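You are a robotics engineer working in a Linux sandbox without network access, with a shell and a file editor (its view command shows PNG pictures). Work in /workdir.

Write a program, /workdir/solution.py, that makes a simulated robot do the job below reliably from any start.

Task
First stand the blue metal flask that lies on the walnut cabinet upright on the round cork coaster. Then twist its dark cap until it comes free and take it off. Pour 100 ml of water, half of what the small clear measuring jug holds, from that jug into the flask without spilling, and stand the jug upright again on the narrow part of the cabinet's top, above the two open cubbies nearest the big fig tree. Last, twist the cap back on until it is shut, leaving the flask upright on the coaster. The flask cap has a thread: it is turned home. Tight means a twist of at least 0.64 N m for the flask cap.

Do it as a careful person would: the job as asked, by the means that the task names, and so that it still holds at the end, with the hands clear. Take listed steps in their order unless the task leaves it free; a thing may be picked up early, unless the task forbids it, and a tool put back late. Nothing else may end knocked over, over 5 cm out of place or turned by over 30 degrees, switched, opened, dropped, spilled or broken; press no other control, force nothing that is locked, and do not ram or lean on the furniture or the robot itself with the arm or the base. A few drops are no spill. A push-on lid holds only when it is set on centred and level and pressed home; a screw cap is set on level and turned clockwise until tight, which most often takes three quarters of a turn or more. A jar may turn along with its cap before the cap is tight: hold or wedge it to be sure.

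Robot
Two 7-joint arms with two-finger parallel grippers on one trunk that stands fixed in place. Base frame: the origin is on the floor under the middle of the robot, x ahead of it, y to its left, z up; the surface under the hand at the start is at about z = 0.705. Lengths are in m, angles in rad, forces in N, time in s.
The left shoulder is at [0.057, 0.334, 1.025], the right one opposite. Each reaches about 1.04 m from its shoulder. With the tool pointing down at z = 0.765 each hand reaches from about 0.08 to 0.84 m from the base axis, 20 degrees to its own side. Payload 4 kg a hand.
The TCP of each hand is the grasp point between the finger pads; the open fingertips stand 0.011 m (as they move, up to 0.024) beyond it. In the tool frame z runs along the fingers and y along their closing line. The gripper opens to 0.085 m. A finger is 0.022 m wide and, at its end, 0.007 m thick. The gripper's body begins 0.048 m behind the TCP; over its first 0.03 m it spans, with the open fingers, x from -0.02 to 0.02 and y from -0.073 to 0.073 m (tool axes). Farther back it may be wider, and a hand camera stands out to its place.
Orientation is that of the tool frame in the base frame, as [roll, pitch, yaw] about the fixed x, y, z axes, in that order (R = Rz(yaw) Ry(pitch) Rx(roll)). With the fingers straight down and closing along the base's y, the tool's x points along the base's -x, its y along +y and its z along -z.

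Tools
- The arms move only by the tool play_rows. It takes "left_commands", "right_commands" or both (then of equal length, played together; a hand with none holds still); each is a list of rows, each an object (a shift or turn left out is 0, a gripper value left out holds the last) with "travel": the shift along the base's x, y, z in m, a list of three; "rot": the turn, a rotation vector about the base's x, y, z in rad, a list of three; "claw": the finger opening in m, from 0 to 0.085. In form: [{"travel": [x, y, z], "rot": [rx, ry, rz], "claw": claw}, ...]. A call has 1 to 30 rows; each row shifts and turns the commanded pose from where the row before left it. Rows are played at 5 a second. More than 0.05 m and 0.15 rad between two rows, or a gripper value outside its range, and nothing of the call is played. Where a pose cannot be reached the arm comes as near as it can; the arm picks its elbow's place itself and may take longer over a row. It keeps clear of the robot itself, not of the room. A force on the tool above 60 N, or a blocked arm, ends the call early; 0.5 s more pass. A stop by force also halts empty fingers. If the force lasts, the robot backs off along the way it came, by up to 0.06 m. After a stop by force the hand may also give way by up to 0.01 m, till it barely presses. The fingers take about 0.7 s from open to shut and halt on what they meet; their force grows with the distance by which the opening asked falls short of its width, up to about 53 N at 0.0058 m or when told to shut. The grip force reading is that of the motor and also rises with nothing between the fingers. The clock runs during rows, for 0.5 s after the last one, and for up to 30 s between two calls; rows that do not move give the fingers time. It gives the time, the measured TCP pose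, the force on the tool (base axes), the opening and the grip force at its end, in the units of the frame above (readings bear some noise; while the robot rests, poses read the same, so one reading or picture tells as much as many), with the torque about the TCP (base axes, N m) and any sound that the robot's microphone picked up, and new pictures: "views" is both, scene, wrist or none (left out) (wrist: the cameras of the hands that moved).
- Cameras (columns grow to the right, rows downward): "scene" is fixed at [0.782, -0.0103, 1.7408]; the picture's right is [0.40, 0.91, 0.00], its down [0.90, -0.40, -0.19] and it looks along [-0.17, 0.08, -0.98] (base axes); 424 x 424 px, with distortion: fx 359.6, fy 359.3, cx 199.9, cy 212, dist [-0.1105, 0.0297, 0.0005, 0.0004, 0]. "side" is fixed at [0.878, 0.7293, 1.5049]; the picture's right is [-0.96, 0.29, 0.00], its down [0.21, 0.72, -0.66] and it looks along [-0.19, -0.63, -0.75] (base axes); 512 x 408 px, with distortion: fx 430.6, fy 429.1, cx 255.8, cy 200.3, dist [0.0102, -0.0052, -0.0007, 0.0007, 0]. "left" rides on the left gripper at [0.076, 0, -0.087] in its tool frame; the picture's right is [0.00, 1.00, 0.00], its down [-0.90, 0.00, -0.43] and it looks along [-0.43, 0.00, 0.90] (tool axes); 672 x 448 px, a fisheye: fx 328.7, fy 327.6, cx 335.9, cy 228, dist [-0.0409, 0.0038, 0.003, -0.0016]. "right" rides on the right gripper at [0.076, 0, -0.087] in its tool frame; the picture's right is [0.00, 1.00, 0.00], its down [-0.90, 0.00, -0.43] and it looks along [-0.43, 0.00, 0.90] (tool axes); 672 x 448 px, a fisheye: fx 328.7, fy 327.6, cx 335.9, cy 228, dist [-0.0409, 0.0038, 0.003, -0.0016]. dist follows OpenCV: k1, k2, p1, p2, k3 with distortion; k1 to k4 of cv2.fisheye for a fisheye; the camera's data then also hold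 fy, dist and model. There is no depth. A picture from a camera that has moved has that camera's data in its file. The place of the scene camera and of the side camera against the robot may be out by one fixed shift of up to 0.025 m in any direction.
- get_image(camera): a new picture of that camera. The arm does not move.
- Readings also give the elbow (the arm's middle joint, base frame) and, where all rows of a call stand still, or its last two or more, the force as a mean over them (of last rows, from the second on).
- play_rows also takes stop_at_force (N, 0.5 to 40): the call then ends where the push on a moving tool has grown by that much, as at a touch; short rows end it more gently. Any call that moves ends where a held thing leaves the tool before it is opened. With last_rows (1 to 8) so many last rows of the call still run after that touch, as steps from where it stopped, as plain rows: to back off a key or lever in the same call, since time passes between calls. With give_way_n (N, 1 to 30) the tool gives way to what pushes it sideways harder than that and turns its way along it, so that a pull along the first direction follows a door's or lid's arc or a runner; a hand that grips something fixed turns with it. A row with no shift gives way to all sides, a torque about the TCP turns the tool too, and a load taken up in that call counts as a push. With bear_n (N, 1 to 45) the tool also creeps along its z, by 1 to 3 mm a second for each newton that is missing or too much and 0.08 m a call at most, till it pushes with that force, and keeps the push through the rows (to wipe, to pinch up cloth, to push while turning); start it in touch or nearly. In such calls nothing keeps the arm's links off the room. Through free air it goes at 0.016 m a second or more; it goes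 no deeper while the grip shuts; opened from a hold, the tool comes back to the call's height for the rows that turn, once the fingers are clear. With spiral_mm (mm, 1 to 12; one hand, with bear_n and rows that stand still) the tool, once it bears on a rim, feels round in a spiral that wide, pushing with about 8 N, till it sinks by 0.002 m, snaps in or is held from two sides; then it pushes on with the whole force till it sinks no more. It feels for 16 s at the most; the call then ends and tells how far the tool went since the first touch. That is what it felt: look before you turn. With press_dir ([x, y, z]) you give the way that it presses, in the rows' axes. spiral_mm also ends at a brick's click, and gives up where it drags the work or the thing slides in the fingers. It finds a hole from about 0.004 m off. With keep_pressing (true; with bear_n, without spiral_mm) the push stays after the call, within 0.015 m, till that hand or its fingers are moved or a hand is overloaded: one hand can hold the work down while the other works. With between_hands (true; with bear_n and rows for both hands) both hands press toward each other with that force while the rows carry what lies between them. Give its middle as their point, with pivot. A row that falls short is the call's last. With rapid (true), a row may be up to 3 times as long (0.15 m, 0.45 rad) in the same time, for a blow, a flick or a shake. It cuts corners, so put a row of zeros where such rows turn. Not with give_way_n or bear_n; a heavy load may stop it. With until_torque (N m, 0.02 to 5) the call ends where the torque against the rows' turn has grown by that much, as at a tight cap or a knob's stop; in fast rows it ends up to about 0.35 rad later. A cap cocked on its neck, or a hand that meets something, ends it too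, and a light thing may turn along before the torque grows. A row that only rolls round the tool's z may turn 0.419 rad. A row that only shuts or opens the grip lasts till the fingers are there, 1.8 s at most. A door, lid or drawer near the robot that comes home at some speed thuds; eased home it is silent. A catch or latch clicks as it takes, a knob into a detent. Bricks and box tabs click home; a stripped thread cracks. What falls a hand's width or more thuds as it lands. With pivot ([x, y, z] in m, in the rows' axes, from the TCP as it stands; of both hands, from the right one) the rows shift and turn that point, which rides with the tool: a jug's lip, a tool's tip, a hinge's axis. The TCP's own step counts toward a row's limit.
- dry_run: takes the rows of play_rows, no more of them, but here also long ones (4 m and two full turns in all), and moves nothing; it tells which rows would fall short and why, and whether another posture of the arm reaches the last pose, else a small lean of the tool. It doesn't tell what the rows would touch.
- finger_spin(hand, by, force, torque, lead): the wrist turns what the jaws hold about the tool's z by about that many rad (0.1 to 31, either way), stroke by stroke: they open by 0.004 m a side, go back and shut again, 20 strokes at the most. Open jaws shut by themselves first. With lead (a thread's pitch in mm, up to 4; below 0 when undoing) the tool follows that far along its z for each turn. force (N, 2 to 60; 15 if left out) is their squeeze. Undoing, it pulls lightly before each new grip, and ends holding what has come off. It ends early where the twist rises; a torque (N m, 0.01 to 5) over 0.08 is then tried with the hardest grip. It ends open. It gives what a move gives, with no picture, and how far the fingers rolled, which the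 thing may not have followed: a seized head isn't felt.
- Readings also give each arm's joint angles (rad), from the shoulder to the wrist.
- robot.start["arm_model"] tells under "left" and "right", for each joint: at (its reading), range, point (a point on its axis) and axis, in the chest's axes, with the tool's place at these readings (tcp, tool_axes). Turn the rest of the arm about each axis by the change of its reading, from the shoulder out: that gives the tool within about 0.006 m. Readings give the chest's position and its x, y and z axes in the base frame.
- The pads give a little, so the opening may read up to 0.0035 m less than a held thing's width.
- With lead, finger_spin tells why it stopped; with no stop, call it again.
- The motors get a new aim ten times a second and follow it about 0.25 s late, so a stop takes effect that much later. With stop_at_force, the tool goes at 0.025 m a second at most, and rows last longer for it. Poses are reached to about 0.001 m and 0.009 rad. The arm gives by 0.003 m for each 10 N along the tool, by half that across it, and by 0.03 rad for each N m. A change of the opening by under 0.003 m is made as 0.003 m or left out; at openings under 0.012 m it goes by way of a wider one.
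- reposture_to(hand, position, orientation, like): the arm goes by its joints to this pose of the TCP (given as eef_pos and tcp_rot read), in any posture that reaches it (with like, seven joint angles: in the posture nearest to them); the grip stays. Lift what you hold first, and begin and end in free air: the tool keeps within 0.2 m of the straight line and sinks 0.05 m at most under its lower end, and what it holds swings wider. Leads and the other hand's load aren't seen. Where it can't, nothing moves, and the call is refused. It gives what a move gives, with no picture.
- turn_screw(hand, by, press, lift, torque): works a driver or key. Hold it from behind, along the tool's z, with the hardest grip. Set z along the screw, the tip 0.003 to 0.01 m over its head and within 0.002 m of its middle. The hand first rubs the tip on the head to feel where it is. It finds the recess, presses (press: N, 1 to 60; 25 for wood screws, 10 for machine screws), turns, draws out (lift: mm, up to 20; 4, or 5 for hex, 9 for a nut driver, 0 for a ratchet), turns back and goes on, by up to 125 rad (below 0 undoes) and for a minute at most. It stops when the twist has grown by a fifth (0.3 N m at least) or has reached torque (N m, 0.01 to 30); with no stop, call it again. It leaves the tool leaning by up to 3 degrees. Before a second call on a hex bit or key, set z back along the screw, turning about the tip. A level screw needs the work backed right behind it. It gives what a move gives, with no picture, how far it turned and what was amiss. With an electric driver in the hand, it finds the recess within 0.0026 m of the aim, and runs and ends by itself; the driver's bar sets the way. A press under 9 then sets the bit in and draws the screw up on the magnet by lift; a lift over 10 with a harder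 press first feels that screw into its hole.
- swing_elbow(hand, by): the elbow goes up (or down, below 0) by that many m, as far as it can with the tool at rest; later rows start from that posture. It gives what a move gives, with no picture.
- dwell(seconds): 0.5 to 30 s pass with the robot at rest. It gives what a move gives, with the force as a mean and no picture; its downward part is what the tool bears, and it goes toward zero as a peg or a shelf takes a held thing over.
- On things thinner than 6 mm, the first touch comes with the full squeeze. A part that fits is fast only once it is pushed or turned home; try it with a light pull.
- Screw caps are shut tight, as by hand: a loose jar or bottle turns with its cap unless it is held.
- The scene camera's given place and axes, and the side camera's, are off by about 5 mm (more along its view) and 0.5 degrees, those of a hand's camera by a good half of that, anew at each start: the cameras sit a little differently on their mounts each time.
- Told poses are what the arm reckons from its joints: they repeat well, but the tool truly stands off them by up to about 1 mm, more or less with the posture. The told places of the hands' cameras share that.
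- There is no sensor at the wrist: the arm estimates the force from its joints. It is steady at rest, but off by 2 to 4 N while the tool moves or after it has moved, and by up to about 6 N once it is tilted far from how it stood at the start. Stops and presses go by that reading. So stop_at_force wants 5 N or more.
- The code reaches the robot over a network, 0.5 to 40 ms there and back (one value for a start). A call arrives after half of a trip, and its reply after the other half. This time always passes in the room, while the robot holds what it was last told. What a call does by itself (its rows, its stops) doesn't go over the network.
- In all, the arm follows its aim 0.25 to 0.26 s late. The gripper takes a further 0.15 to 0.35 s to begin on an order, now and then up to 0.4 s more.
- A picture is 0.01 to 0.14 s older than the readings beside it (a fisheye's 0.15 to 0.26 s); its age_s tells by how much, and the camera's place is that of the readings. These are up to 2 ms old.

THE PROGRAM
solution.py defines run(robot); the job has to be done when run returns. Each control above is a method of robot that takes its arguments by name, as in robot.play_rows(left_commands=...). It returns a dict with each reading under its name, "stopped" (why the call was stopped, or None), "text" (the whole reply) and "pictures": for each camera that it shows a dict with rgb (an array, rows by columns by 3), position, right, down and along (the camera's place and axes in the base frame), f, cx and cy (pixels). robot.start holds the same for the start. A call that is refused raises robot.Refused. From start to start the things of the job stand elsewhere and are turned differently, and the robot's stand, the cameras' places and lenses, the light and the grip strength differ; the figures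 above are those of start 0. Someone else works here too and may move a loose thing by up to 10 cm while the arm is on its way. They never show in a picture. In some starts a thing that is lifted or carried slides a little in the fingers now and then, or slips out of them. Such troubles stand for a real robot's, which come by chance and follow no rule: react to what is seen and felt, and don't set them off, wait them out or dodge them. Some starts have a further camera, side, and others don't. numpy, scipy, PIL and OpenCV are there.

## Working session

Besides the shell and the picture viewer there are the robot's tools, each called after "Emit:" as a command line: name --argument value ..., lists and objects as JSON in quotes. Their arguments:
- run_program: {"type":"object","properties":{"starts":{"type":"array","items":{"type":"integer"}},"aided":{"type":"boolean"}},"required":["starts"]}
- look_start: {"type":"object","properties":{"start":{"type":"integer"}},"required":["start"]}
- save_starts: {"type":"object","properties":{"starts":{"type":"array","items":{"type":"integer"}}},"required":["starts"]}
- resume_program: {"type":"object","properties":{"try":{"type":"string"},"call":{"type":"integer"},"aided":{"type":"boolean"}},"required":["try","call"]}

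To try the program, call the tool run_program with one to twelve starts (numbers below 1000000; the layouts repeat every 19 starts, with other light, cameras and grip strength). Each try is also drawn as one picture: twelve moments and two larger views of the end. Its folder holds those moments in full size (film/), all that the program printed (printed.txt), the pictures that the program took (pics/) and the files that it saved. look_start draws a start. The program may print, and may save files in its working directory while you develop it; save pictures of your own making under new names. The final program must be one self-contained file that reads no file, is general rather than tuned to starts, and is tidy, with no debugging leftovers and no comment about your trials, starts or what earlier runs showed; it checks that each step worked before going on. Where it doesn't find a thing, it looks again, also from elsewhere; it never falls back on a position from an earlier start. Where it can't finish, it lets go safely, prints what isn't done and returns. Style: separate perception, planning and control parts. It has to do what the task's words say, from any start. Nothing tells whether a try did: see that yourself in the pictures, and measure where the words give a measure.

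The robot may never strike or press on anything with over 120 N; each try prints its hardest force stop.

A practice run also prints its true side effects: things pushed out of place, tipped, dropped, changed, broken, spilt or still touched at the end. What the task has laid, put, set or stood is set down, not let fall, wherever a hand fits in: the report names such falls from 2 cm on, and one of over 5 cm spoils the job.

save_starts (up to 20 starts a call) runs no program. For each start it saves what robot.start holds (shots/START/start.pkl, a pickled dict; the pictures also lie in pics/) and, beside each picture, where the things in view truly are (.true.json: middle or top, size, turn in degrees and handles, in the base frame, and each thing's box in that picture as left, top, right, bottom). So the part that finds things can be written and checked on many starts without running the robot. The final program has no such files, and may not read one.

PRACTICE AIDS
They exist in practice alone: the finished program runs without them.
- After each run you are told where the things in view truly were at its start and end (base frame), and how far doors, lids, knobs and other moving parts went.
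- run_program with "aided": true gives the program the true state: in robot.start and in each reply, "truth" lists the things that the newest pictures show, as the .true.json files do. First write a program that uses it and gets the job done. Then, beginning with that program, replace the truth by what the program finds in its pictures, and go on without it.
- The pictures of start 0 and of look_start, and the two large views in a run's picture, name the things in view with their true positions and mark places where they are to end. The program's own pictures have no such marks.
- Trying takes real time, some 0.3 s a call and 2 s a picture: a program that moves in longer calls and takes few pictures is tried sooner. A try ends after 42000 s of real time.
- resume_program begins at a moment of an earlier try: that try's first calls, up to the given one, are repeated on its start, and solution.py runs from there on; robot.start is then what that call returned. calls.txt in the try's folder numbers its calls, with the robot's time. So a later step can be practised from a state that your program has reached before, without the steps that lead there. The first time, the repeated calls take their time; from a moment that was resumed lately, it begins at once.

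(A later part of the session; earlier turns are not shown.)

Emit:
run_program --starts '[57,58,59,60,63,66,68,69]' --aided true

```text
start 57: the program ran to its end; ended at 487 s after 222 calls; force stops 0; side effects: none; picture: runs/016_start57/film.png
truly, at the start (base frame, m): vacuum flask middle [0.763, 0.182, 0.738], turned 96.0 degrees; coaster middle [0.683, 0.012, 0.708], turned -175.0 degrees; measuring jug middle [0.743, -0.153, 0.777], turned 179.0 degrees; narrow walnut top top [0.81, 0.168, 0.705], turned -90.0 degrees; flask cap middle [0.664, 0.172, 0.738], turned 96.0 degrees
truly, at the end (base frame, m): vacuum flask middle [0.686, 0.009, 0.812], turned -114.0 degrees; coaster middle [0.685, 0.012, 0.708], turned -175.0 degrees; measuring jug middle [0.863, 0.005, 0.777], turned -65.0 degrees; narrow walnut top top [0.81, 0.168, 0.705], turned -90.0 degrees; flask cap middle [0.686, 0.009, 0.912], turned -4.0 degrees; dark cloth middle [0.804, -0.403, 0.721], its own corners [[0.783, -0.383, 0.706], [0.733, -0.44, 0.721], [0.861, -0.51, 0.706], [0.863, -0.363, 0.706]], 37% lying open
.686, 0.011, 0.813] y-111 t1 cap[0.685, 0.012, 0.912] y5 t1
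  #209 t459.6 play l n20 [0.6838, 0.0114, 0.9173] o0.0652 F[-1.2, 0.1, 3.8] M[-0.15, -0.1, -0.11] STOP stopped in row 3 (left hand): the torque grew by the amount asked; the commanded pose is now the measured one q[0.53, 1.09, -0.69, 0.95, -1.75, -1.51, 1.21] | lag[0, -1, 2] oM[-0.41, 0.56, 0.21] HELD cap d[0, 1, 1] dt0 | flask[0.686, 0.01, 0.813] y-114 t1 cap[0.685, 0.011, 0.912] y-4 t1
  #210 t460.8 play l n1 [0.6838, 0.0114, 0.9171] o0.0852 F[-1.0, 1.2, 3.4] M[-0.32, 0.17, 0.08] q[0.54, 1.1, -0.69, 0.94, -1.75, -1.52, 1.21] | lag[0, 0, 0]
  #211 t463.9 play l n11 [0.6839, 0.0129, 0.9168] o0.0852 F[-3.3, 1.2, 2.3] M[0.02, -0.19, 0.47] q[-0.18, 0.91, -0.96, 1.63, -1.65, -0.37, 2.3] | lag[0, 0, 0] flask[0.685, 0.01, 0.813] y-114 t1
  #212 t466.4 play l n10 [0.6309, 0.061, 0.9871] o0.0852 F[-2.4, 1.1, 1.8] M[0.01, -0.16, 0.2] q[-0.4, 0.76, -1.16, 1.78, -1.86, -0.43, 2.46] | lag[-1, 1, 0]
  #213 t470.4 repo l n0 [0.7124, 0.1523, 1.0604] o0.0852 F[-2.6, -0.6, 3.9] M[0.42, 0.01, 0.57] q[-0.45, 0.64, -0.57, 1.7, -1.51, 0.54, 2.32] |
  #214 t473.8 repo l n0 [0.5649, 0.2866, 1.0995] o0.0852 F[-3.2, 1.1, 3.0] M[0.27, -0.11, 0.43] q[-0.52, 0.52, -0.03, 1.62, -1.14, 1.5, 2.17] |
  #215 t475.4 play l n5 [0.5943, 0.2836, 0.9786] o0.0852 F[-1.4, 0.9, 3.3] M[0.35, 0.07, 0.37] q[-0.49, 0.76, -0.03, 1.65, -1.18, 1.37, 2.4] | lag[0, 0, 0]
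  #216 t476.5 play r n1 [0.6869, 0.0102, 0.7711] o0.0852 F[-0.5, -1.0, 2.2] M[-0.35, 0.15, 0.16] q[0.03, 1.35, -0.46, 1.8, 0.43, -1.13, 0.42] | lag[1, 0, 0] flask[0.686, 0.009, 0.812] y-114 t0 cap[0.686, 0.009, 0.912] y-4 t0
  #217 t479.0 play r n10 [0.617, -0.0573, 0.7921] o0.0852 F[-1.8, 0.4, 3.8] M[-0.4, 0.57, -0.27] q[-0.09, 1.31, -0.41, 2.1, 0.51, -1.33, 0.48] | lag[1, 0, 0]
  #218 t480.2 play r n3 [0.6152, -0.0565, 0.7906] o0.0852 F[-3.1, -2.6, 2.6] M[-0.33, 0.3, -0.02] q[-0.12, 1.3, -0.39, 2.07, 0.63, -1.28, 0.44] | lag[0, 0, -1]
  look59 locate flask right ok 0.66 n63 d0.24 at [0.685, 0.008, 0.711] moved [1, -4, 0] a0 ERR [-1, -1, 0] a0 (2.2s)
  look60 locate flask scene ok 0.66 n123 d1.04 at [0.684, 0.013, 0.711] moved [-1, 5, 0] a0 ERR [-2, 4, 0] a0 (0.7s)
  look61 locate jug scene ok 0.67 n176 d1.03 at [0.854, 0.022, 0.705] moved [-3, 5, 0] a2 ERR [-3, 4, 0] a0 (0.1s)
STEP None worker right t481
  #222 t486.8 play r n23 [0.6172, -0.2127, 1.0202] o0.0852 F[-0.4, -0.3, 1.5] M[-0.09, -0.07, -0.14] q[-0.12, 0.59, -0.33, 1.2, -0.08, 1.25, -1.98] | lag[0, 1, -1]
real 1715 s

start 58: the program ran to its end; ended at 508 s after 260 calls; force stops 0; side effects: none; picture: runs/016_start58/film.png
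truly, at the start (base frame, m): vacuum flask middle [0.863, 0.082, 0.738], turned 96.0 degrees; coaster middle [0.844, -0.075, 0.708], turned 179.0 degrees; measuring jug middle [0.822, -0.241, 0.777], turned -17.0 degrees; narrow walnut top top [0.91, 0.068, 0.705], turned -90.0 degrees; flask cap middle [0.764, 0.072, 0.738], turned 96.0 degrees
truly, at the end (base frame, m): vacuum flask middle [0.842, -0.073, 0.812], turned -120.0 degrees; coaster middle [0.847, -0.077, 0.708], turned 178.0 degrees; measuring jug middle [0.86, 0.154, 0.777], turned -74.0 degrees; narrow walnut top top [0.91, 0.068, 0.705], turned -90.0 degrees; flask cap middle [0.842, -0.073, 0.912], turned -29.0 degrees; dark cloth middle [0.904, -0.503, 0.721], its own corners [[0.883, -0.483, 0.706], [0.833, -0.54, 0.721], [0.961, -0.61, 0.706], [0.963, -0.463, 0.706]], 37% lying open
3, 3.2] M[-0.04, 0.57, -0.04] q[0.72, 1.18, 0.09, 0.69, 0.91, 0.78, -1.37] | lag[1, -1, 1] cap[0.842, -0.073, 0.912] y-20 t0
  #247 t488.3 play l n1 [0.8392, -0.0748, 0.9161] o0.0651 F[0.1, -2.2, 3.4] M[0.37, 0.59, 0.07] q[0.72, 1.18, 0.09, 0.69, 0.91, 0.79, -1.36] | lag[0, -1, 0] cap[0.842, -0.074, 0.912] y-20 t0
  #248 t489.7 play l n11 [0.8396, -0.074, 0.916] o0.0651 F[1.0, -1.2, 1.4] M[0.29, 0.34, 0.21] STOP stopped in row 3 (left hand): the torque grew by the amount asked; the commanded pose is now the measured one q[0.68, 1.09, 0.09, 0.88, 0.96, 0.57, -1.35] | lag[0, 0, 1] oM[0.33, -0.02, 0.3] HELD cap d[2, -1, 2] dt0 | flask[0.842, -0.073, 0.813] y-119 t0 cap[0.842, -0.073, 0.912] y-29 t0
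  #249 t490.8 play l n1 [0.8396, -0.0743, 0.916] o0.0853 F[0.4, -0.7, 3.1] M[0.19, 0.51, 0.19] q[0.69, 1.1, 0.09, 0.87, 0.96, 0.58, -1.35] | lag[0, 0, 0] flask[0.842, -0.073, 0.813] y-120 t0
  #250 t492.9 play l n6 [0.8398, -0.0743, 0.9164] o0.0853 F[-0.1, -0.8, 1.2] M[0.05, 0.23, 0.01] q[0.05, 1.2, -0.91, 1.02, 1.14, 0.32, -0.31] | lag[1, 0, 0] flask[0.842, -0.073, 0.812] y-120 t0
  #251 t495.5 play l n10 [0.779, -0.0185, 0.9738] o0.0853 F[1.1, -2.7, 0.5] M[0.33, 0.33, 0.11] q[-0.09, 0.95, -0.84, 1.35, 1.12, 0.21, -0.45] | lag[0, 1, 0] flask[0.842, -0.073, 0.813] y-120 t0
  #252 t497.9 play l n7 [0.7571, 0.1952, 0.9795] o0.0853 F[-0.3, -1.5, -1.6] M[-0.02, 0.01, 0.08] q[-0.64, 1.6, -1.85, 1.08, 0.8, 1.03, 1.0] | lag[0, 0, 1]
  #253 t499.2 play r n1 [0.8413, -0.0737, 0.7713] o0.0853 F[0.7, -0.7, 1.5] M[0.16, 0.09, 0.09] q[-0.08, 1.53, -0.8, 1.44, 0.06, -1.02, 0.81] | lag[1, -1, 0] flask[0.842, -0.073, 0.812] y-120 t0
  #254 t501.8 play r n10 [0.7483, -0.1043, 0.7927] o0.0853 F[1.9, 0.3, 0.4] M[0.06, 0.07, -0.03] q[-0.17, 1.46, -0.79, 1.82, 0.07, -1.29, 0.81] | lag[1, -1, 1]
  #255 t502.9 play r n3 [0.7481, -0.1034, 0.7915] o0.0853 F[1.6, -1.1, 1.4] M[0.16, 0.24, 0.23] q[-0.2, 1.45, -0.77, 1.82, 0.14, -1.23, 0.79] | lag[1, 0, 0]
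  look59 locate flask right ok 0.68 n61 d0.24 at [0.842, -0.074, 0.711] moved [2, 1, 0] a0 ERR [0, -1, 0] a0 (1.8s)
  look60 locate flask scene ok 0.80 n51 d1.02 at [0.841, -0.07, 0.711] moved [-1, 3, 0] a0 ERR [-1, 3, 0] a0 (0.6s)
  look61 locate jug scene ok 0.80 n174 d1.04 at [0.853, 0.168, 0.705] moved [-2, 1, 0] a1 ERR [-3, 0, 0] a0 (0.1s)
STEP None worker right t504
  #259 t508.2 play r n9 [0.7144, -0.3284, 0.9784] o0.0853 F[-0.6, 1.4, -0.5] M[0.01, -0.02, -0.16] q[-0.97, 1.49, -1.62, 1.28, 0.52, 0.9, 1.12] | lag[0, 0, -1]
real 1665 s

start 59: the program ran to its end; ended at 500 s after 244 calls; force stops 0; side effects: none; picture: runs/016_start59/film.png
truly, at the start (base frame, m): vacuum flask middle [0.863, 0.132, 0.738], turned 96.0 degrees; coaster middle [0.775, -0.007, 0.708], turned -19.0 degrees; measuring jug middle [0.975, -0.073, 0.777], turned 116.0 degrees; narrow walnut top top [0.91, 0.118, 0.705], turned -90.0 degrees; flask cap middle [0.764, 0.122, 0.738], turned 96.0 degrees
truly, at the end (base frame, m): vacuum flask middle [0.774, -0.005, 0.812], turned -113.0 degrees; coaster middle [0.776, -0.006, 0.708], turned -19.0 degrees; measuring jug middle [0.853, 0.177, 0.777], turned 137.0 degrees; narrow walnut top top [0.91, 0.118, 0.705], turned -90.0 degrees; flask cap middle [0.774, -0.005, 0.912], turned -95.0 degrees; dark cloth middle [0.904, -0.453, 0.721], its own corners [[0.883, -0.433, 0.706], [0.833, -0.49, 0.721], [0.961, -0.56, 0.706], [0.963, -0.413, 0.706]], 37% lying open
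74, -0.005, 0.813] y-111 t0
  #232 t478.1 play l n1 [0.7751, -0.0043, 0.9165] o0.0651 F[-3.6, -2.7, -1.9] M[0.46, -0.47, 0.14] q[0.47, 1.34, -1.13, 0.76, 2.04, 1.58, -1.73] | lag[0, 0, 0] flask[0.775, -0.005, 0.813] y-111 t0 cap[0.774, -0.005, 0.912] y-84 t0
  #233 t479.7 play l n16 [0.7741, -0.0042, 0.9164] o0.0651 F[-3.4, -1.9, -1.8] M[0.34, -0.57, -0.51] STOP stopped in row 4 (left hand): the torque grew by the amount asked; the commanded pose is now the measured one q[0.33, 1.29, -1.16, 1.03, 2.07, 1.49, -1.74] | lag[-1, 0, 1] oM[0.01, -0.02, 0.53] HELD cap d[0, 0, 0] dt0 | flask[0.774, -0.005, 0.813] y-112 t0 cap[0.774, -0.004, 0.912] y-94 t0
  #234 t481.1 play l n1 [0.774, -0.0043, 0.9163] o0.0851 F[-4.9, -3.0, -1.1] M[0.33, -0.54, 0.11] q[0.34, 1.29, -1.16, 1.02, 2.07, 1.49, -1.74] | lag[0, 0, 0] flask[0.774, -0.005, 0.813] y-113 t0 cap[0.774, -0.005, 0.912] y-94 t0
  #235 t483.2 play l n8 [0.7741, -0.005, 0.9168] o0.0851 F[-2.8, -3.0, 0.5] M[0.35, -0.12, 0.57] q[-0.22, 1.2, -1.18, 1.44, 1.91, 0.45, -0.96] | lag[-1, -1, 0] coaster[0.776, -0.006, 0.708] y-19 t0 cap[0.774, -0.005, 0.912] y-95 t0
  #236 t485.8 play l n10 [0.7113, 0.0485, 0.9737] o0.0851 F[-1.6, -1.9, 0.6] M[0.34, -0.11, 0.25] q[-0.4, 1.03, -1.26, 1.69, 1.88, 0.47, -1.03] | lag[-1, 0, 0]
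  #237 t488.8 play l n7 [0.6789, 0.2604, 0.9789] o0.0851 F[-1.2, -3.3, 1.9] M[0.44, 0.1, 0.52] q[-0.87, 1.71, -1.98, 1.4, 0.98, 1.06, 0.82] | lag[-1, 0, 0]
  #238 t490.0 play r n1 [0.7731, -0.0056, 0.7709] o0.0851 F[-0.7, -2.0, -0.5] M[-0.05, 0.09, 0.25] q[-0.13, 1.69, -1.07, 1.58, 0.14, -1.09, 1.12] | lag[-1, -2, 0] flask[0.774, -0.005, 0.812] y-113 t0
  #239 t492.6 play r n10 [0.6846, -0.0461, 0.7921] o0.0851 F[-1.3, -0.8, -1.8] M[-0.1, -0.28, 0.08] q[-0.23, 1.67, -1.04, 1.94, 0.17, -1.35, 1.15] | lag[-1, -2, 0]
  #240 t494.5 play r n3 [0.6851, -0.0435, 0.7915] o0.0851 F[-2.7, -1.8, -0.1] M[-0.06, 0.01, 0.17] q[-0.26, 1.66, -1.02, 1.93, 0.22, -1.27, 1.13] | lag[0, 1, 0]
  look63 locate flask right ok 0.65 n61 d0.24 at [0.774, -0.005, 0.711] moved [-1, -1, 0] a0 ERR [0, 0, 0] a0 (1.8s)
  look64 locate flask scene ok 0.75 n123 d1.08 at [0.775, -0.003, 0.711] moved [2, 2, 0] a0 ERR [1, 2, 0] a0 (0.5s)
  look65 locate jug scene ok 0.80 n174 d1.04 at [0.864, 0.168, 0.705] moved [1, 0, 0] a2 ERR [0, 1, 0] a0 (0.1s)
STEP None worker right t496
  #244 t499.6 play r n9 [0.6762, -0.271, 0.978] o0.0851 F[-0.3, -3.2, -0.4] M[0.16, -0.1, 0.0] q[-0.95, 1.33, -1.39, 1.4, 0.15, 0.8, 1.37] | lag[0, 1, -1]
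real 1808 s

start 60: the program ran to its end; ended at 485 s after 238 calls; force stops 0; side effects: none; picture: runs/016_start60/film.png
truly, at the start (base frame, m): vacuum flask middle [0.763, 0.082, 0.738], turned 96.0 degrees; coaster middle [0.699, -0.226, 0.708], turned -157.0 degrees; measuring jug middle [0.901, -0.113, 0.777], turned 159.0 degrees; narrow walnut top top [0.81, 0.068, 0.705], turned -90.0 degrees; flask cap middle [0.664, 0.072, 0.738], turned 96.0 degrees
truly, at the end (base frame, m): vacuum flask middle [0.689, -0.232, 0.812], turned -119.0 degrees; coaster middle [0.699, -0.226, 0.708], turned -157.0 degrees; measuring jug middle [0.812, 0.004, 0.777], turned -80.0 degrees; narrow walnut top top [0.81, 0.068, 0.705], turned -90.0 degrees; flask cap middle [0.689, -0.232, 0.912], turned -28.0 degrees; dark cloth middle [0.804, -0.503, 0.721], its own corners [[0.783, -0.483, 0.706], [0.733, -0.54, 0.721], [0.861, -0.61, 0.706], [0.863, -0.463, 0.706]], 37% lying open; pothos in a red pot middle [0.762, -0.762, 0.884], turned -90.0 degrees
1, 0.75, -0.82] | lag[0, 0, 0] cap[0.689, -0.23, 0.912] y-15 t0
  #226 t467.2 play l n1 [0.6891, -0.2302, 0.9167] o0.0652 F[-0.6, -0.7, 1.9] M[0.02, 0.01, 0.09] q[1.14, 1.14, 0.73, 0.78, -0.1, 0.75, -0.83] | lag[0, 0, 0] coaster[0.699, -0.226, 0.708] y-156 t0 cap[0.69, -0.23, 0.912] y-15 t0
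  #227 t469.1 play l n16 [0.6883, -0.2308, 0.9167] o0.0652 F[-1.3, 2.3, 1.9] M[-0.27, -0.21, -0.27] STOP stopped in row 4 (left hand): the torque grew by the amount asked; the commanded pose is now the measured one q[1.08, 1.04, 0.56, 0.97, -0.1, 0.52, -0.55] | lag[0, -1, 1] oM[0.65, -0.08, 0.14] HELD cap d[0, 0, 1] dt0 | flask[0.689, -0.231, 0.813] y-119 t0 coaster[0.699, -0.226, 0.708] y-157 t0 cap[0.689, -0.231, 0.912] y-28 t0
  #228 t470.1 play l n1 [0.689, -0.2302, 0.9167] o0.0852 F[-1.1, 0.8, 0.0] M[-0.05, -0.28, -0.07] q[1.08, 1.04, 0.57, 0.96, -0.1, 0.52, -0.56] | lag[1, 1, 0]
  #229 t472.3 play l n8 [0.6894, -0.2309, 0.9177] o0.0852 F[0.4, 3.0, -0.5] M[-0.3, 0.0, -0.08] q[0.36, 1.15, -0.61, 0.75, -0.02, 0.74, 0.86] | lag[1, -1, 1]
  #230 t474.8 play l n10 [0.6721, -0.1609, 0.9872] o0.0852 F[-0.2, 2.1, 0.0] M[-0.28, -0.07, -0.02] q[0.21, 0.96, -0.66, 0.96, -0.05, 0.76, 0.88] | lag[0, 1, 0] flask[0.689, -0.232, 0.813] y-119 t0 cap[0.689, -0.232, 0.912] y-28 t0
  #231 t476.7 play l n7 [0.6783, 0.0578, 0.9795] o0.0852 F[-1.3, 0.0, 0.3] M[0.02, -0.09, 0.22] q[-0.48, 1.24, -1.15, 1.22, -0.17, 0.85, 1.56] | lag[0, 1, 1] flask[0.689, -0.232, 0.812] y-119 t0
  #232 t478.0 play r n1 [0.6895, -0.2313, 0.771] o0.0852 F[0.4, -1.3, -1.8] M[0.61, -0.29, 0.07] q[-0.3, 1.27, -0.13, 1.92, 0.83, -1.29, 0.13] | lag[0, -2, 0]
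  #233 t480.5 play r n10 [0.614, -0.2929, 0.792] o0.0852 F[0.5, -0.8, -2.2] M[0.58, -0.22, 0.09] q[-0.46, 1.23, -0.05, 2.11, 1.0, -1.41, 0.2] | lag[0, -2, 0]
  #234 t481.6 play r n3 [0.6139, -0.2903, 0.7911] o0.0852 F[0.2, -1.5, -2.7] M[0.52, -0.33, 0.2] q[-0.47, 1.23, -0.03, 2.05, 1.12, -1.39, 0.14] | lag[0, 0, -1]
  look59 locate flask right ok 0.72 n61 d0.23 at [0.688, -0.231, 0.711] moved [0, -1, 0] a0 ERR [-1, 1, 0] a0 (2.1s)
  look60 locate flask scene ok 0.82 n119 d0.98 at [0.684, -0.234, 0.711] moved [-4, -3, 0] a0 ERR [-5, -2, 0] a0 (0.7s)
  look61 locate jug scene ok 0.74 n174 d1.00 at [0.806, 0.014, 0.705] moved [-3, -3, 0] a0 ERR [-4, -4, 0] a1 (0.1s)
STEP None worker right t483
  #238 t485.2 play r n8 [0.5321, -0.4561, 0.979] o0.0852 F[0.0, -1.7, -1.7] M[0.46, -0.13, -0.04] q[-0.71, 0.72, 0.24, 1.76, 1.92, -1.54, -0.61] | lag[0, 0, 0]
real 1691 s

start 63: the program ran to its end; ended at 627 s after 363 calls; force stops 0; side effects: none; picture: runs/016_start63/film.png
truly, at the start (base frame, m): vacuum flask middle [0.863, 0.132, 0.738], turned 96.0 degrees; coaster middle [0.971, -0.07, 0.708], turned -99.0 degrees; measuring jug middle [0.813, -0.185, 0.777], turned -89.0 degrees; narrow walnut top top [0.91, 0.118, 0.705], turned -90.0 degrees
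truly, at the end (base frame, m): vacuum flask middle [0.967, -0.066, 0.812], turned -126.0 degrees; coaster middle [0.975, -0.069, 0.708], turned -99.0 degrees; measuring jug middle [0.905, 0.204, 0.777], turned -95.0 degrees; narrow walnut top top [0.91, 0.118, 0.705], turned -90.0 degrees; flask cap middle [0.967, -0.066, 0.912], turned -143.0 degrees; dark cloth middle [0.904, -0.453, 0.721], its own corners [[0.883, -0.433, 0.706], [0.833, -0.49, 0.721], [0.961, -0.56, 0.706], [0.963, -0.413, 0.706]], 37% lying open
ag[0, 1, 1]
  #350 t607.7 play r n1 [0.9709, -0.0658, 0.9177] o0.0656 F[0.1, 0.5, 0.5] M[-0.5, 0.15, 0.09] q[-0.01, 1.44, -1.37, 0.53, 1.34, 0.62, 0.0] | lag[0, 1, 1]
  #351 t608.8 play r n6 [0.9694, -0.0658, 0.9178] o0.0656 F[2.0, 2.1, -1.0] M[-0.46, -0.22, -0.92] STOP stopped in row 3 (right hand): the torque grew by the amount asked; the commanded pose is now the measured one q[0.0, 1.39, -1.18, 0.6, 1.33, 0.56, -0.22] | lag[-2, 1, 2] oM[0.3, 0.59, 0.79] HELD cap d[-2, 0, 0] dt0 | flask[0.968, -0.066, 0.813] y-125 t0 cap[0.968, -0.066, 0.912] y-142 t0
  #352 t610.1 play r n1 [0.9685, -0.0652, 0.9178] o0.0852 F[2.2, 1.5, 0.2] M[-0.37, 0.28, 0.11] q[-0.01, 1.39, -1.2, 0.6, 1.32, 0.56, -0.18] | lag[-1, 1, 0] flask[0.967, -0.066, 0.813] y-126 t0 cap[0.967, -0.065, 0.912] y-143 t0
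  #353 t611.5 play r n3 [0.9696, -0.0663, 0.917] o0.0852 F[0.8, 1.4, 0.2] M[-0.26, 0.2, -0.08] q[0.2, 1.3, -0.7, 0.56, 1.39, 0.63, -0.89] | lag[-2, 1, 1] flask[0.967, -0.065, 0.813] y-126 t0 cap[0.967, -0.066, 0.912] y-143 t0
  #354 t614.0 play r n10 [0.8887, -0.072, 0.974] o0.0852 F[1.5, 1.4, -0.3] M[-0.22, 0.16, 0.11] q[0.14, 1.01, -0.61, 1.04, 1.52, 0.61, -1.27] | lag[-1, 0, 0] flask[0.967, -0.066, 0.813] y-126 t0
  #355 t617.1 play r n7 [0.7546, -0.2559, 0.9786] o0.0852 F[1.3, 3.8, 0.5] M[-0.64, 0.26, -0.21] q[-0.83, 1.1, -1.14, 1.64, 2.5, -0.12, -1.36] | lag[0, 1, 0] cap[0.967, -0.066, 0.912] y-142 t0
  #356 t618.4 play l n1 [0.9662, -0.0667, 0.7709] o0.0852 F[1.5, 1.2, 0.7] M[-0.02, 0.27, -0.3] q[0.2, 1.8, -1.24, 0.47, 0.46, -0.23, 0.86] | lag[-4, 1, 0] flask[0.967, -0.066, 0.812] y-126 t0 cap[0.967, -0.066, 0.912] y-143 t0
  #357 t621.1 play l n10 [0.8766, -0.0269, 0.7923] o0.0852 F[2.6, 1.0, 1.1] M[0.02, 0.36, -0.44] q[-0.06, 1.66, -1.09, 1.16, 0.21, -0.63, 1.03] | lag[-4, 2, 1]
  #358 t622.2 play l n3 [0.8806, -0.0288, 0.7913] o0.0852 F[2.8, 1.1, 2.5] M[-0.08, 0.61, -0.45] q[-0.01, 1.65, -1.07, 1.14, 0.12, -0.71, 1.06] | lag[0, 0, 0]
  look73 locate flask left ok 0.66 n61 d0.24 at [0.966, -0.067, 0.711] moved [-5, 0, 0] a0 ERR [-1, -1, 0] a0 (2.4s)
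  look74 locate flask scene ok 0.75 n121 d1.04 at [0.963, -0.061, 0.711] moved [-3, 6, 0] a0 ERR [-4, 5, 0] a0 (0.7s)
  look75 locate jug scene ok 0.59 n176 d1.05 at [0.905, 0.22, 0.705] moved [-1, 3, 0] a1 ERR [-1, 1, 0] a1 (0.1s)
STEP None worker left t623
  #362 t627.3 play l n13 [0.8513, 0.2324, 0.9254] o0.0852 F[1.5, 0.5, -0.1] M[-0.09, -0.02, -0.21] q[-0.48, 1.62, -1.48, 0.55, 0.15, 1.12, 1.56] | lag[0, -1, 0]
real 1907 s

start 66: the program ran to its end; ended at 551 s after 313 calls; force stops 0; side effects: none; picture: runs/016_start66/film.png
truly, at the start (base frame, m): vacuum flask middle [0.813, 0.082, 0.738], turned 96.0 degrees; coaster middle [0.916, -0.034, 0.708], turned 85.0 degrees; measuring jug middle [0.854, -0.18, 0.777], turned 13.0 degrees; narrow walnut top top [0.86, 0.068, 0.705], turned -90.0 degrees; flask cap middle [0.714, 0.072, 0.738], turned 96.0 degrees
truly, at the end (base frame, m): vacuum flask middle [0.916, -0.032, 0.812], turned -91.0 degrees; coaster middle [0.914, -0.035, 0.708], turned 86.0 degrees; measuring jug middle [0.811, 0.108, 0.777], turned -75.0 degrees; narrow walnut top top [0.86, 0.068, 0.705], turned -90.0 degrees; flask cap middle [0.916, -0.032, 0.912], turned -9.0 degrees; dark cloth middle [0.854, -0.503, 0.721], its own corners [[0.833, -0.483, 0.706], [0.783, -0.54, 0.721], [0.911, -0.61, 0.706], [0.913, -0.463, 0.706]], 37% lying open
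-0.42, 0.44] q[0.62, 1.17, 0.45, 0.75, -0.13, 0.34, -0.37] | lag[0, 0, 0] cap[0.914, -0.033, 0.912] y-3 t0
  #301 t533.8 play l n6 [0.9137, -0.0322, 0.9171] o0.0653 F[-3.2, -1.0, -0.8] M[-0.12, -0.34, -0.38] STOP stopped in row 3 (left hand): the torque grew by the amount asked; the commanded pose is now the measured one q[0.56, 1.14, 0.32, 0.79, -0.12, 0.29, -0.22] | lag[0, 1, 2] oM[-0.09, 0.31, 0.52] HELD cap d[0, 0, 1] dt0 | cap[0.914, -0.032, 0.912] y-8 t0
  #302 t534.9 play l n1 [0.9151, -0.0313, 0.9168] o0.0851 F[-0.6, -1.5, 0.1] M[-0.01, -0.29, 0.26] q[0.57, 1.15, 0.35, 0.78, -0.12, 0.29, -0.26] | lag[1, 1, 0] flask[0.915, -0.031, 0.813] y-91 t0 cap[0.915, -0.031, 0.912] y-9 t0
  #303 t536.3 play l n3 [0.9146, -0.0313, 0.9157] o0.0851 F[-1.5, -1.7, -0.8] M[0.0, -0.46, 0.43] q[0.21, 1.18, -0.36, 0.75, -0.01, 0.31, 0.42] | lag[1, 2, -1] flask[0.915, -0.032, 0.813] y-91 t0 cap[0.915, -0.032, 0.912] y-9 t0
  #304 t538.8 play l n10 [0.8478, 0.016, 0.9736] o0.0851 F[-0.9, -0.8, -1.0] M[-0.13, -0.28, 0.18] q[0.09, 0.92, -0.43, 1.16, -0.02, 0.18, 0.44] | lag[1, 1, 0]
  #305 t539.7 play l n2 [0.8469, 0.0149, 0.9732] o0.0851 F[-1.2, -0.8, 0.3] M[-0.07, -0.22, 0.16] q[0.08, 0.93, -0.44, 1.15, -0.02, 0.21, 0.45] | lag[0, 0, -1]
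  #306 t541.9 play l n7 [0.8104, 0.2291, 0.9792] o0.0851 F[-1.8, -0.1, -0.6] M[-0.08, -0.61, 0.07] q[-0.59, 1.37, -1.29, 0.86, 0.09, 0.98, 1.39] | lag[0, 0, 0]
  #307 t543.4 play r n1 [0.915, -0.0327, 0.771] o0.0851 F[-1.5, -3.2, -1.6] M[0.2, -0.1, -0.04] q[-0.12, 1.62, -0.77, 0.8, 1.64, -0.44, -0.54] | lag[2, 1, 0] flask[0.916, -0.032, 0.812] y-91 t0 cap[0.916, -0.032, 0.912] y-9 t0
  #308 t545.9 play r n10 [0.8513, -0.1066, 0.7922] o0.0851 F[0.4, -0.6, -0.7] M[-0.25, 0.07, -0.06] q[-0.38, 1.54, -0.87, 1.21, 1.44, -0.42, -0.15] | lag[2, 1, 0]
  #309 t547.0 play r n3 [0.8489, -0.1069, 0.7916] o0.0851 F[0.3, -2.7, -2.1] M[0.19, 0.01, 0.13] q[-0.36, 1.53, -0.8, 1.16, 1.64, -0.5, -0.38] | lag[0, 0, 0]
  look60 locate flask right ok 0.70 n61 d0.24 at [0.915, -0.032, 0.711] moved [2, 1, 0] a0 ERR [-1, 0, 0] a0 (2.1s)
  look61 locate flask scene ok 0.80 n123 d1.07 at [0.914, -0.03, 0.711] moved [-1, 3, 0] a0 ERR [-2, 2, 0] a0 (0.9s)
  look62 locate jug scene ok 0.84 n148 d1.05 at [0.806, 0.123, 0.705] moved [-1, 0, 0] a1 ERR [-1, 1, 0] a1 (0.1s)
STEP None worker right t548
  #313 t550.7 play r n8 [0.8142, -0.2429, 1.0237] o0.0851 F[-1.6, -2.4, -1.2] M[0.27, -0.03, 0.01] q[-0.26, 0.99, -0.1, 0.81, 2.18, -1.23, -1.52] | lag[0, 0, 0]
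real 1820 s

start 68: the program ran to its end; ended at 24 s after 9 calls; force stops 0; side effects: none; picture: runs/016_start68/film.png
truly, at the start (base frame, m): vacuum flask middle [0.763, 0.182, 0.738], turned 96.0 degrees; coaster middle [0.838, 0.059, 0.708], turned -8.0 degrees; measuring jug middle [0.798, -0.085, 0.777], turned -172.0 degrees; flask cap middle [0.664, 0.172, 0.738], turned 96.0 degrees
truly, at the end (base frame, m): vacuum flask middle [0.763, 0.182, 0.738], turned 96.0 degrees; coaster middle [0.838, 0.059, 0.708], turned -8.0 degrees; measuring jug middle [0.798, -0.085, 0.777], turned -172.0 degrees; narrow walnut top top [0.81, 0.168, 0.705], turned -90.0 degrees; flask cap middle [0.664, 0.172, 0.738], turned 96.0 degrees; dark cloth middle [0.804, -0.403, 0.721], its own corners [[0.783, -0.383, 0.706], [0.733, -0.44, 0.721], [0.861, -0.51, 0.706], [0.863, -0.363, 0.706]], 37% lying open
uble: the flask is out of reach.
  look57 locate flask left ok 0.67 n79 d0.40 at [0.635, 0.169, 0.738] moved [0, 0, 0] a0 ERR [-30, -3, 0] a180 (0.1s)
  look58 locate jug left ok 0.64 n195 d0.60 at [0.812, -0.083, 0.705] moved [-9, -29, 0] a1 ERR [0, 0, 0] a0 (0.1s)
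  look59 locate coaster scene ok 0.46 n72 d0.99 at [0.847, 0.08, 0.711] moved [9, 20, 0] a0 ERR [9, 21, 0] a0 (0.3s)
  look60 locate flask scene ok 0.40 n109 d0.94 at [0.648, 0.183, 0.738] moved [12, 13, 0] a0 ERR [-17, 10, 0] a180 (0.5s)
  look61 locate jug scene ok 0.58 n176 d0.98 at [0.821, -0.055, 0.705] moved [9, 29, 0] a1 ERR [9, 28, 0] a1 (1.5s)
  look62 locate coaster scene ok 0.46 n72 d0.99 at [0.847, 0.08, 0.711] moved [9, 20, 0] a0 ERR [9, 21, 0] a0 (0.4s)
STEP share_out worker left t24
  look63 locate flask scene ok 0.40 n109 d0.94 at [0.648, 0.183, 0.738] moved [12, 13, 0] a0 ERR [-17, 10, 0] a180 (0.5s)
  look64 locate jug scene ok 0.58 n176 d0.98 at [0.821, -0.055, 0.705] moved [0, 0, 0] a0 ERR [9, 28, 0] a1 (0.1s)
  look65 locate coaster scene ok 0.46 n72 d0.99 at [0.847, 0.08, 0.711] moved [9, 20, 0] a0 ERR [9, 21, 0] a0 (0.2s)
STEP stand_flask worker left t24
Trouble: the flask is out of reach.
  look66 locate flask left ok 0.67 n79 d0.40 at [0.635, 0.169, 0.738] moved [0, 0, 0] a0 ERR [-30, -3, 0] a180 (0.1s)
  look67 locate jug left ok 0.64 n195 d0.60 at [0.812, -0.083, 0.705] moved [-9, -29, 0] a1 ERR [0, 0, 0] a0 (0.1s)
  look68 locate coaster scene ok 0.46 n72 d0.99 at [0.847, 0.08, 0.711] moved [9, 20, 0] a0 ERR [9, 21, 0] a0 (0.3s)
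  look69 locate flask scene ok 0.40 n109 d0.94 at [0.648, 0.183, 0.738] moved [12, 13, 0] a0 ERR [-17, 10, 0] a180 (0.7s)
  look70 locate jug scene ok 0.58 n176 d0.98 at [0.821, -0.055, 0.705] moved [9, 29, 0] a1 ERR [9, 28, 0] a1 (1.2s)
  look71 locate coaster scene ok 0.46 n72 d0.99 at [0.847, 0.08, 0.711] moved [9, 20, 0] a0 ERR [9, 21, 0] a0 (0.3s)
STEP share_out worker left t24
  look72 locate flask scene ok 0.40 n109 d0.94 at [0.648, 0.183, 0.738] moved [12, 13, 0] a0 ERR [-17, 10, 0] a180 (0.5s)
  look73 locate jug scene ok 0.58 n176 d0.98 at [0.821, -0.055, 0.705] moved [0, 0, 0] a0 ERR [9, 28, 0] a1 (0.1s)
  look74 locate coaster scene ok 0.46 n72 d0.99 at [0.847, 0.08, 0.711] moved [9, 20, 0] a0 ERR [9, 21, 0] a0 (0.4s)
STEP stand_flask worker left t24
Trouble: the flask is out of reach.
Not done: stand the flask on the coaster; take off its cap; pour 100 ml into it; stand the jug on the narrow top; shut the flask again.
real 106 s

start 69: the program ran to its end; ended at 627 s after 292 calls; force stops 0; side effects: none; picture: runs/016_start69/film.png
truly, at the start (base frame, m): vacuum flask middle [0.516, 0.704, 0.738], turned 141.0 degrees; coaster middle [0.676, 0.695, 0.708], turned -51.0 degrees; measuring jug middle [0.612, 0.522, 0.777], turned 101.0 degrees; narrow walnut top top [0.56, 0.728, 0.705], turned -45.0 degrees; flask cap middle [0.453, 0.627, 0.738], turned 141.0 degrees
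truly, at the end (base frame, m): vacuum flask middle [0.679, 0.694, 0.812], turned -92.0 degrees; coaster middle [0.677, 0.695, 0.708], turned -51.0 degrees; measuring jug middle [0.471, 0.803, 0.777], turned 124.0 degrees; narrow walnut top top [0.56, 0.728, 0.705], turned -45.0 degrees; flask cap middle [0.679, 0.694, 0.912], turned 11.0 degrees
truly, parts that move: first walnut drawer slides from 0 (shut) to 270 (open) mm: 0 at the start, 0 to 0 on the way, 0 at the end
ap[0.679, 0.693, 1.199] y11 t1
  look74 track flask left ok 0.43 n46 lean 0.2 slide [0, 0, 0] a0.2 ERR [1, 0, 0] dt-0.8 (3.1s)
  #280 t596.4 play l n24 [0.6802, 0.6951, 0.7961] o0.0648 F[-4.5, 2.3, -6.5] M[-0.08, -0.23, -0.52] q[-1.11, 1.51, -0.86, 1.83, 0.18, -1.23, 0.89] | lag[0, 0, 0] HELD flask d[-1, 0, -1] dt0 | flask[0.678, 0.694, 0.837] y-92 t1 cap[0.678, 0.693, 0.937] y11 t1
  #281 t599.1 play l n11 [0.6812, 0.6947, 0.7713] o0.0648 F[-3.7, 1.6, -2.8] M[-0.08, -0.25, -0.47] q[-1.1, 1.56, -0.83, 1.8, 0.21, -1.23, 0.87] | lag[1, 0, 3] HELD flask d[0, 0, -1] dt0 | flask[0.679, 0.694, 0.813] y-92 t0 cap[0.679, 0.693, 0.912] y11 t0
  look75 track flask left ok 0.50 n47 lean 0.3 slide [0, 0, 0] a0.2 ERR [0, 0, 1] dt0.3 (3.2s)
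  #284 t602.9 play l n1 [0.6811, 0.6948, 0.7713] o0.0852 F[-3.4, 1.8, -3.0] M[-0.05, -0.35, -0.48] q[-1.1, 1.56, -0.83, 1.8, 0.21, -1.23, 0.87] | lag[1, 0, 3] flask[0.679, 0.694, 0.812] y-92 t0 cap[0.679, 0.694, 0.912] y11 t0
  #285 t605.5 play l n10 [0.5963, 0.6454, 0.7898] o0.0852 F[-2.9, 3.1, -3.7] M[0.06, -0.39, -0.45] q[-1.17, 1.55, -0.8, 2.13, 0.26, -1.5, 0.92] | lag[0, 0, 1]
  #286 t612.3 play l n30 [0.4563, 0.7093, 0.9939] o0.0852 F[-4.0, 0.0, -4.9] M[-0.05, -0.75, -0.11] q[-1.98, 1.71, -1.96, 2.03, -1.52, -0.77, -1.06] | lag[0, 0, 1]
  #287 t617.0 play l n21 [0.4025, 0.7659, 0.98] o0.0852 F[-4.5, 0.9, -4.1] M[-0.17, -0.76, -0.05] q[-2.04, 1.63, -1.85, 1.58, -2.35, -0.98, -2.26] | lag[1, 0, 1]
  look76 locate flask left ok 0.78 n123 d0.50 at [0.682, 0.696, 0.711] moved [2, 1, 0] a0 ERR [3, 2, 0] a0 (2.3s)
  look77 locate jug left ok 0.71 n157 d0.40 at [0.48, 0.791, 0.705] moved [1, 0, 0] a1 ERR [0, 0, 0] a0 (0.1s)
  look78 locate coaster scene ok 0.67 n50 d1.48 at [0.666, 0.691, 0.711] moved [-10, -4, 0] a0 ERR [-11, -4, 0] a0 (0.5s)
  look79 locate flask scene ok 0.74 n123 d1.48 at [0.67, 0.691, 0.711] moved [-10, -3, 0] a0 ERR [-9, -3, 0] a0 (0.1s)
  look80 locate jug scene ok 0.73 n158 d1.46 at [0.47, 0.785, 0.705] moved [-10, -6, 0] a0 ERR [-9, -6, 0] a0 (0.1s)
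STEP share_out worker left t618
  look81 locate flask scene ok 0.74 n123 d1.48 at [0.67, 0.691, 0.711] moved [-10, -3, 0] a0 ERR [-9, -3, 0] a0 (0.1s)
  look82 locate jug scene ok 0.73 n158 d1.46 at [0.47, 0.785, 0.705] moved [-10, -6, 0] a0 ERR [-9, -6, 0] a0 (0.1s)
STEP None worker left t618
  #291 t627.2 play l n25 [0.4469, 0.7543, 1.0224] o0.0852 F[-2.7, 0.8, -1.5] M[-0.31, -0.26, -0.06] q[-1.46, 1.23, -1.94, 1.16, -1.89, -1.77, 0.4] | lag[0, 0, 1]
real 1898 s
```

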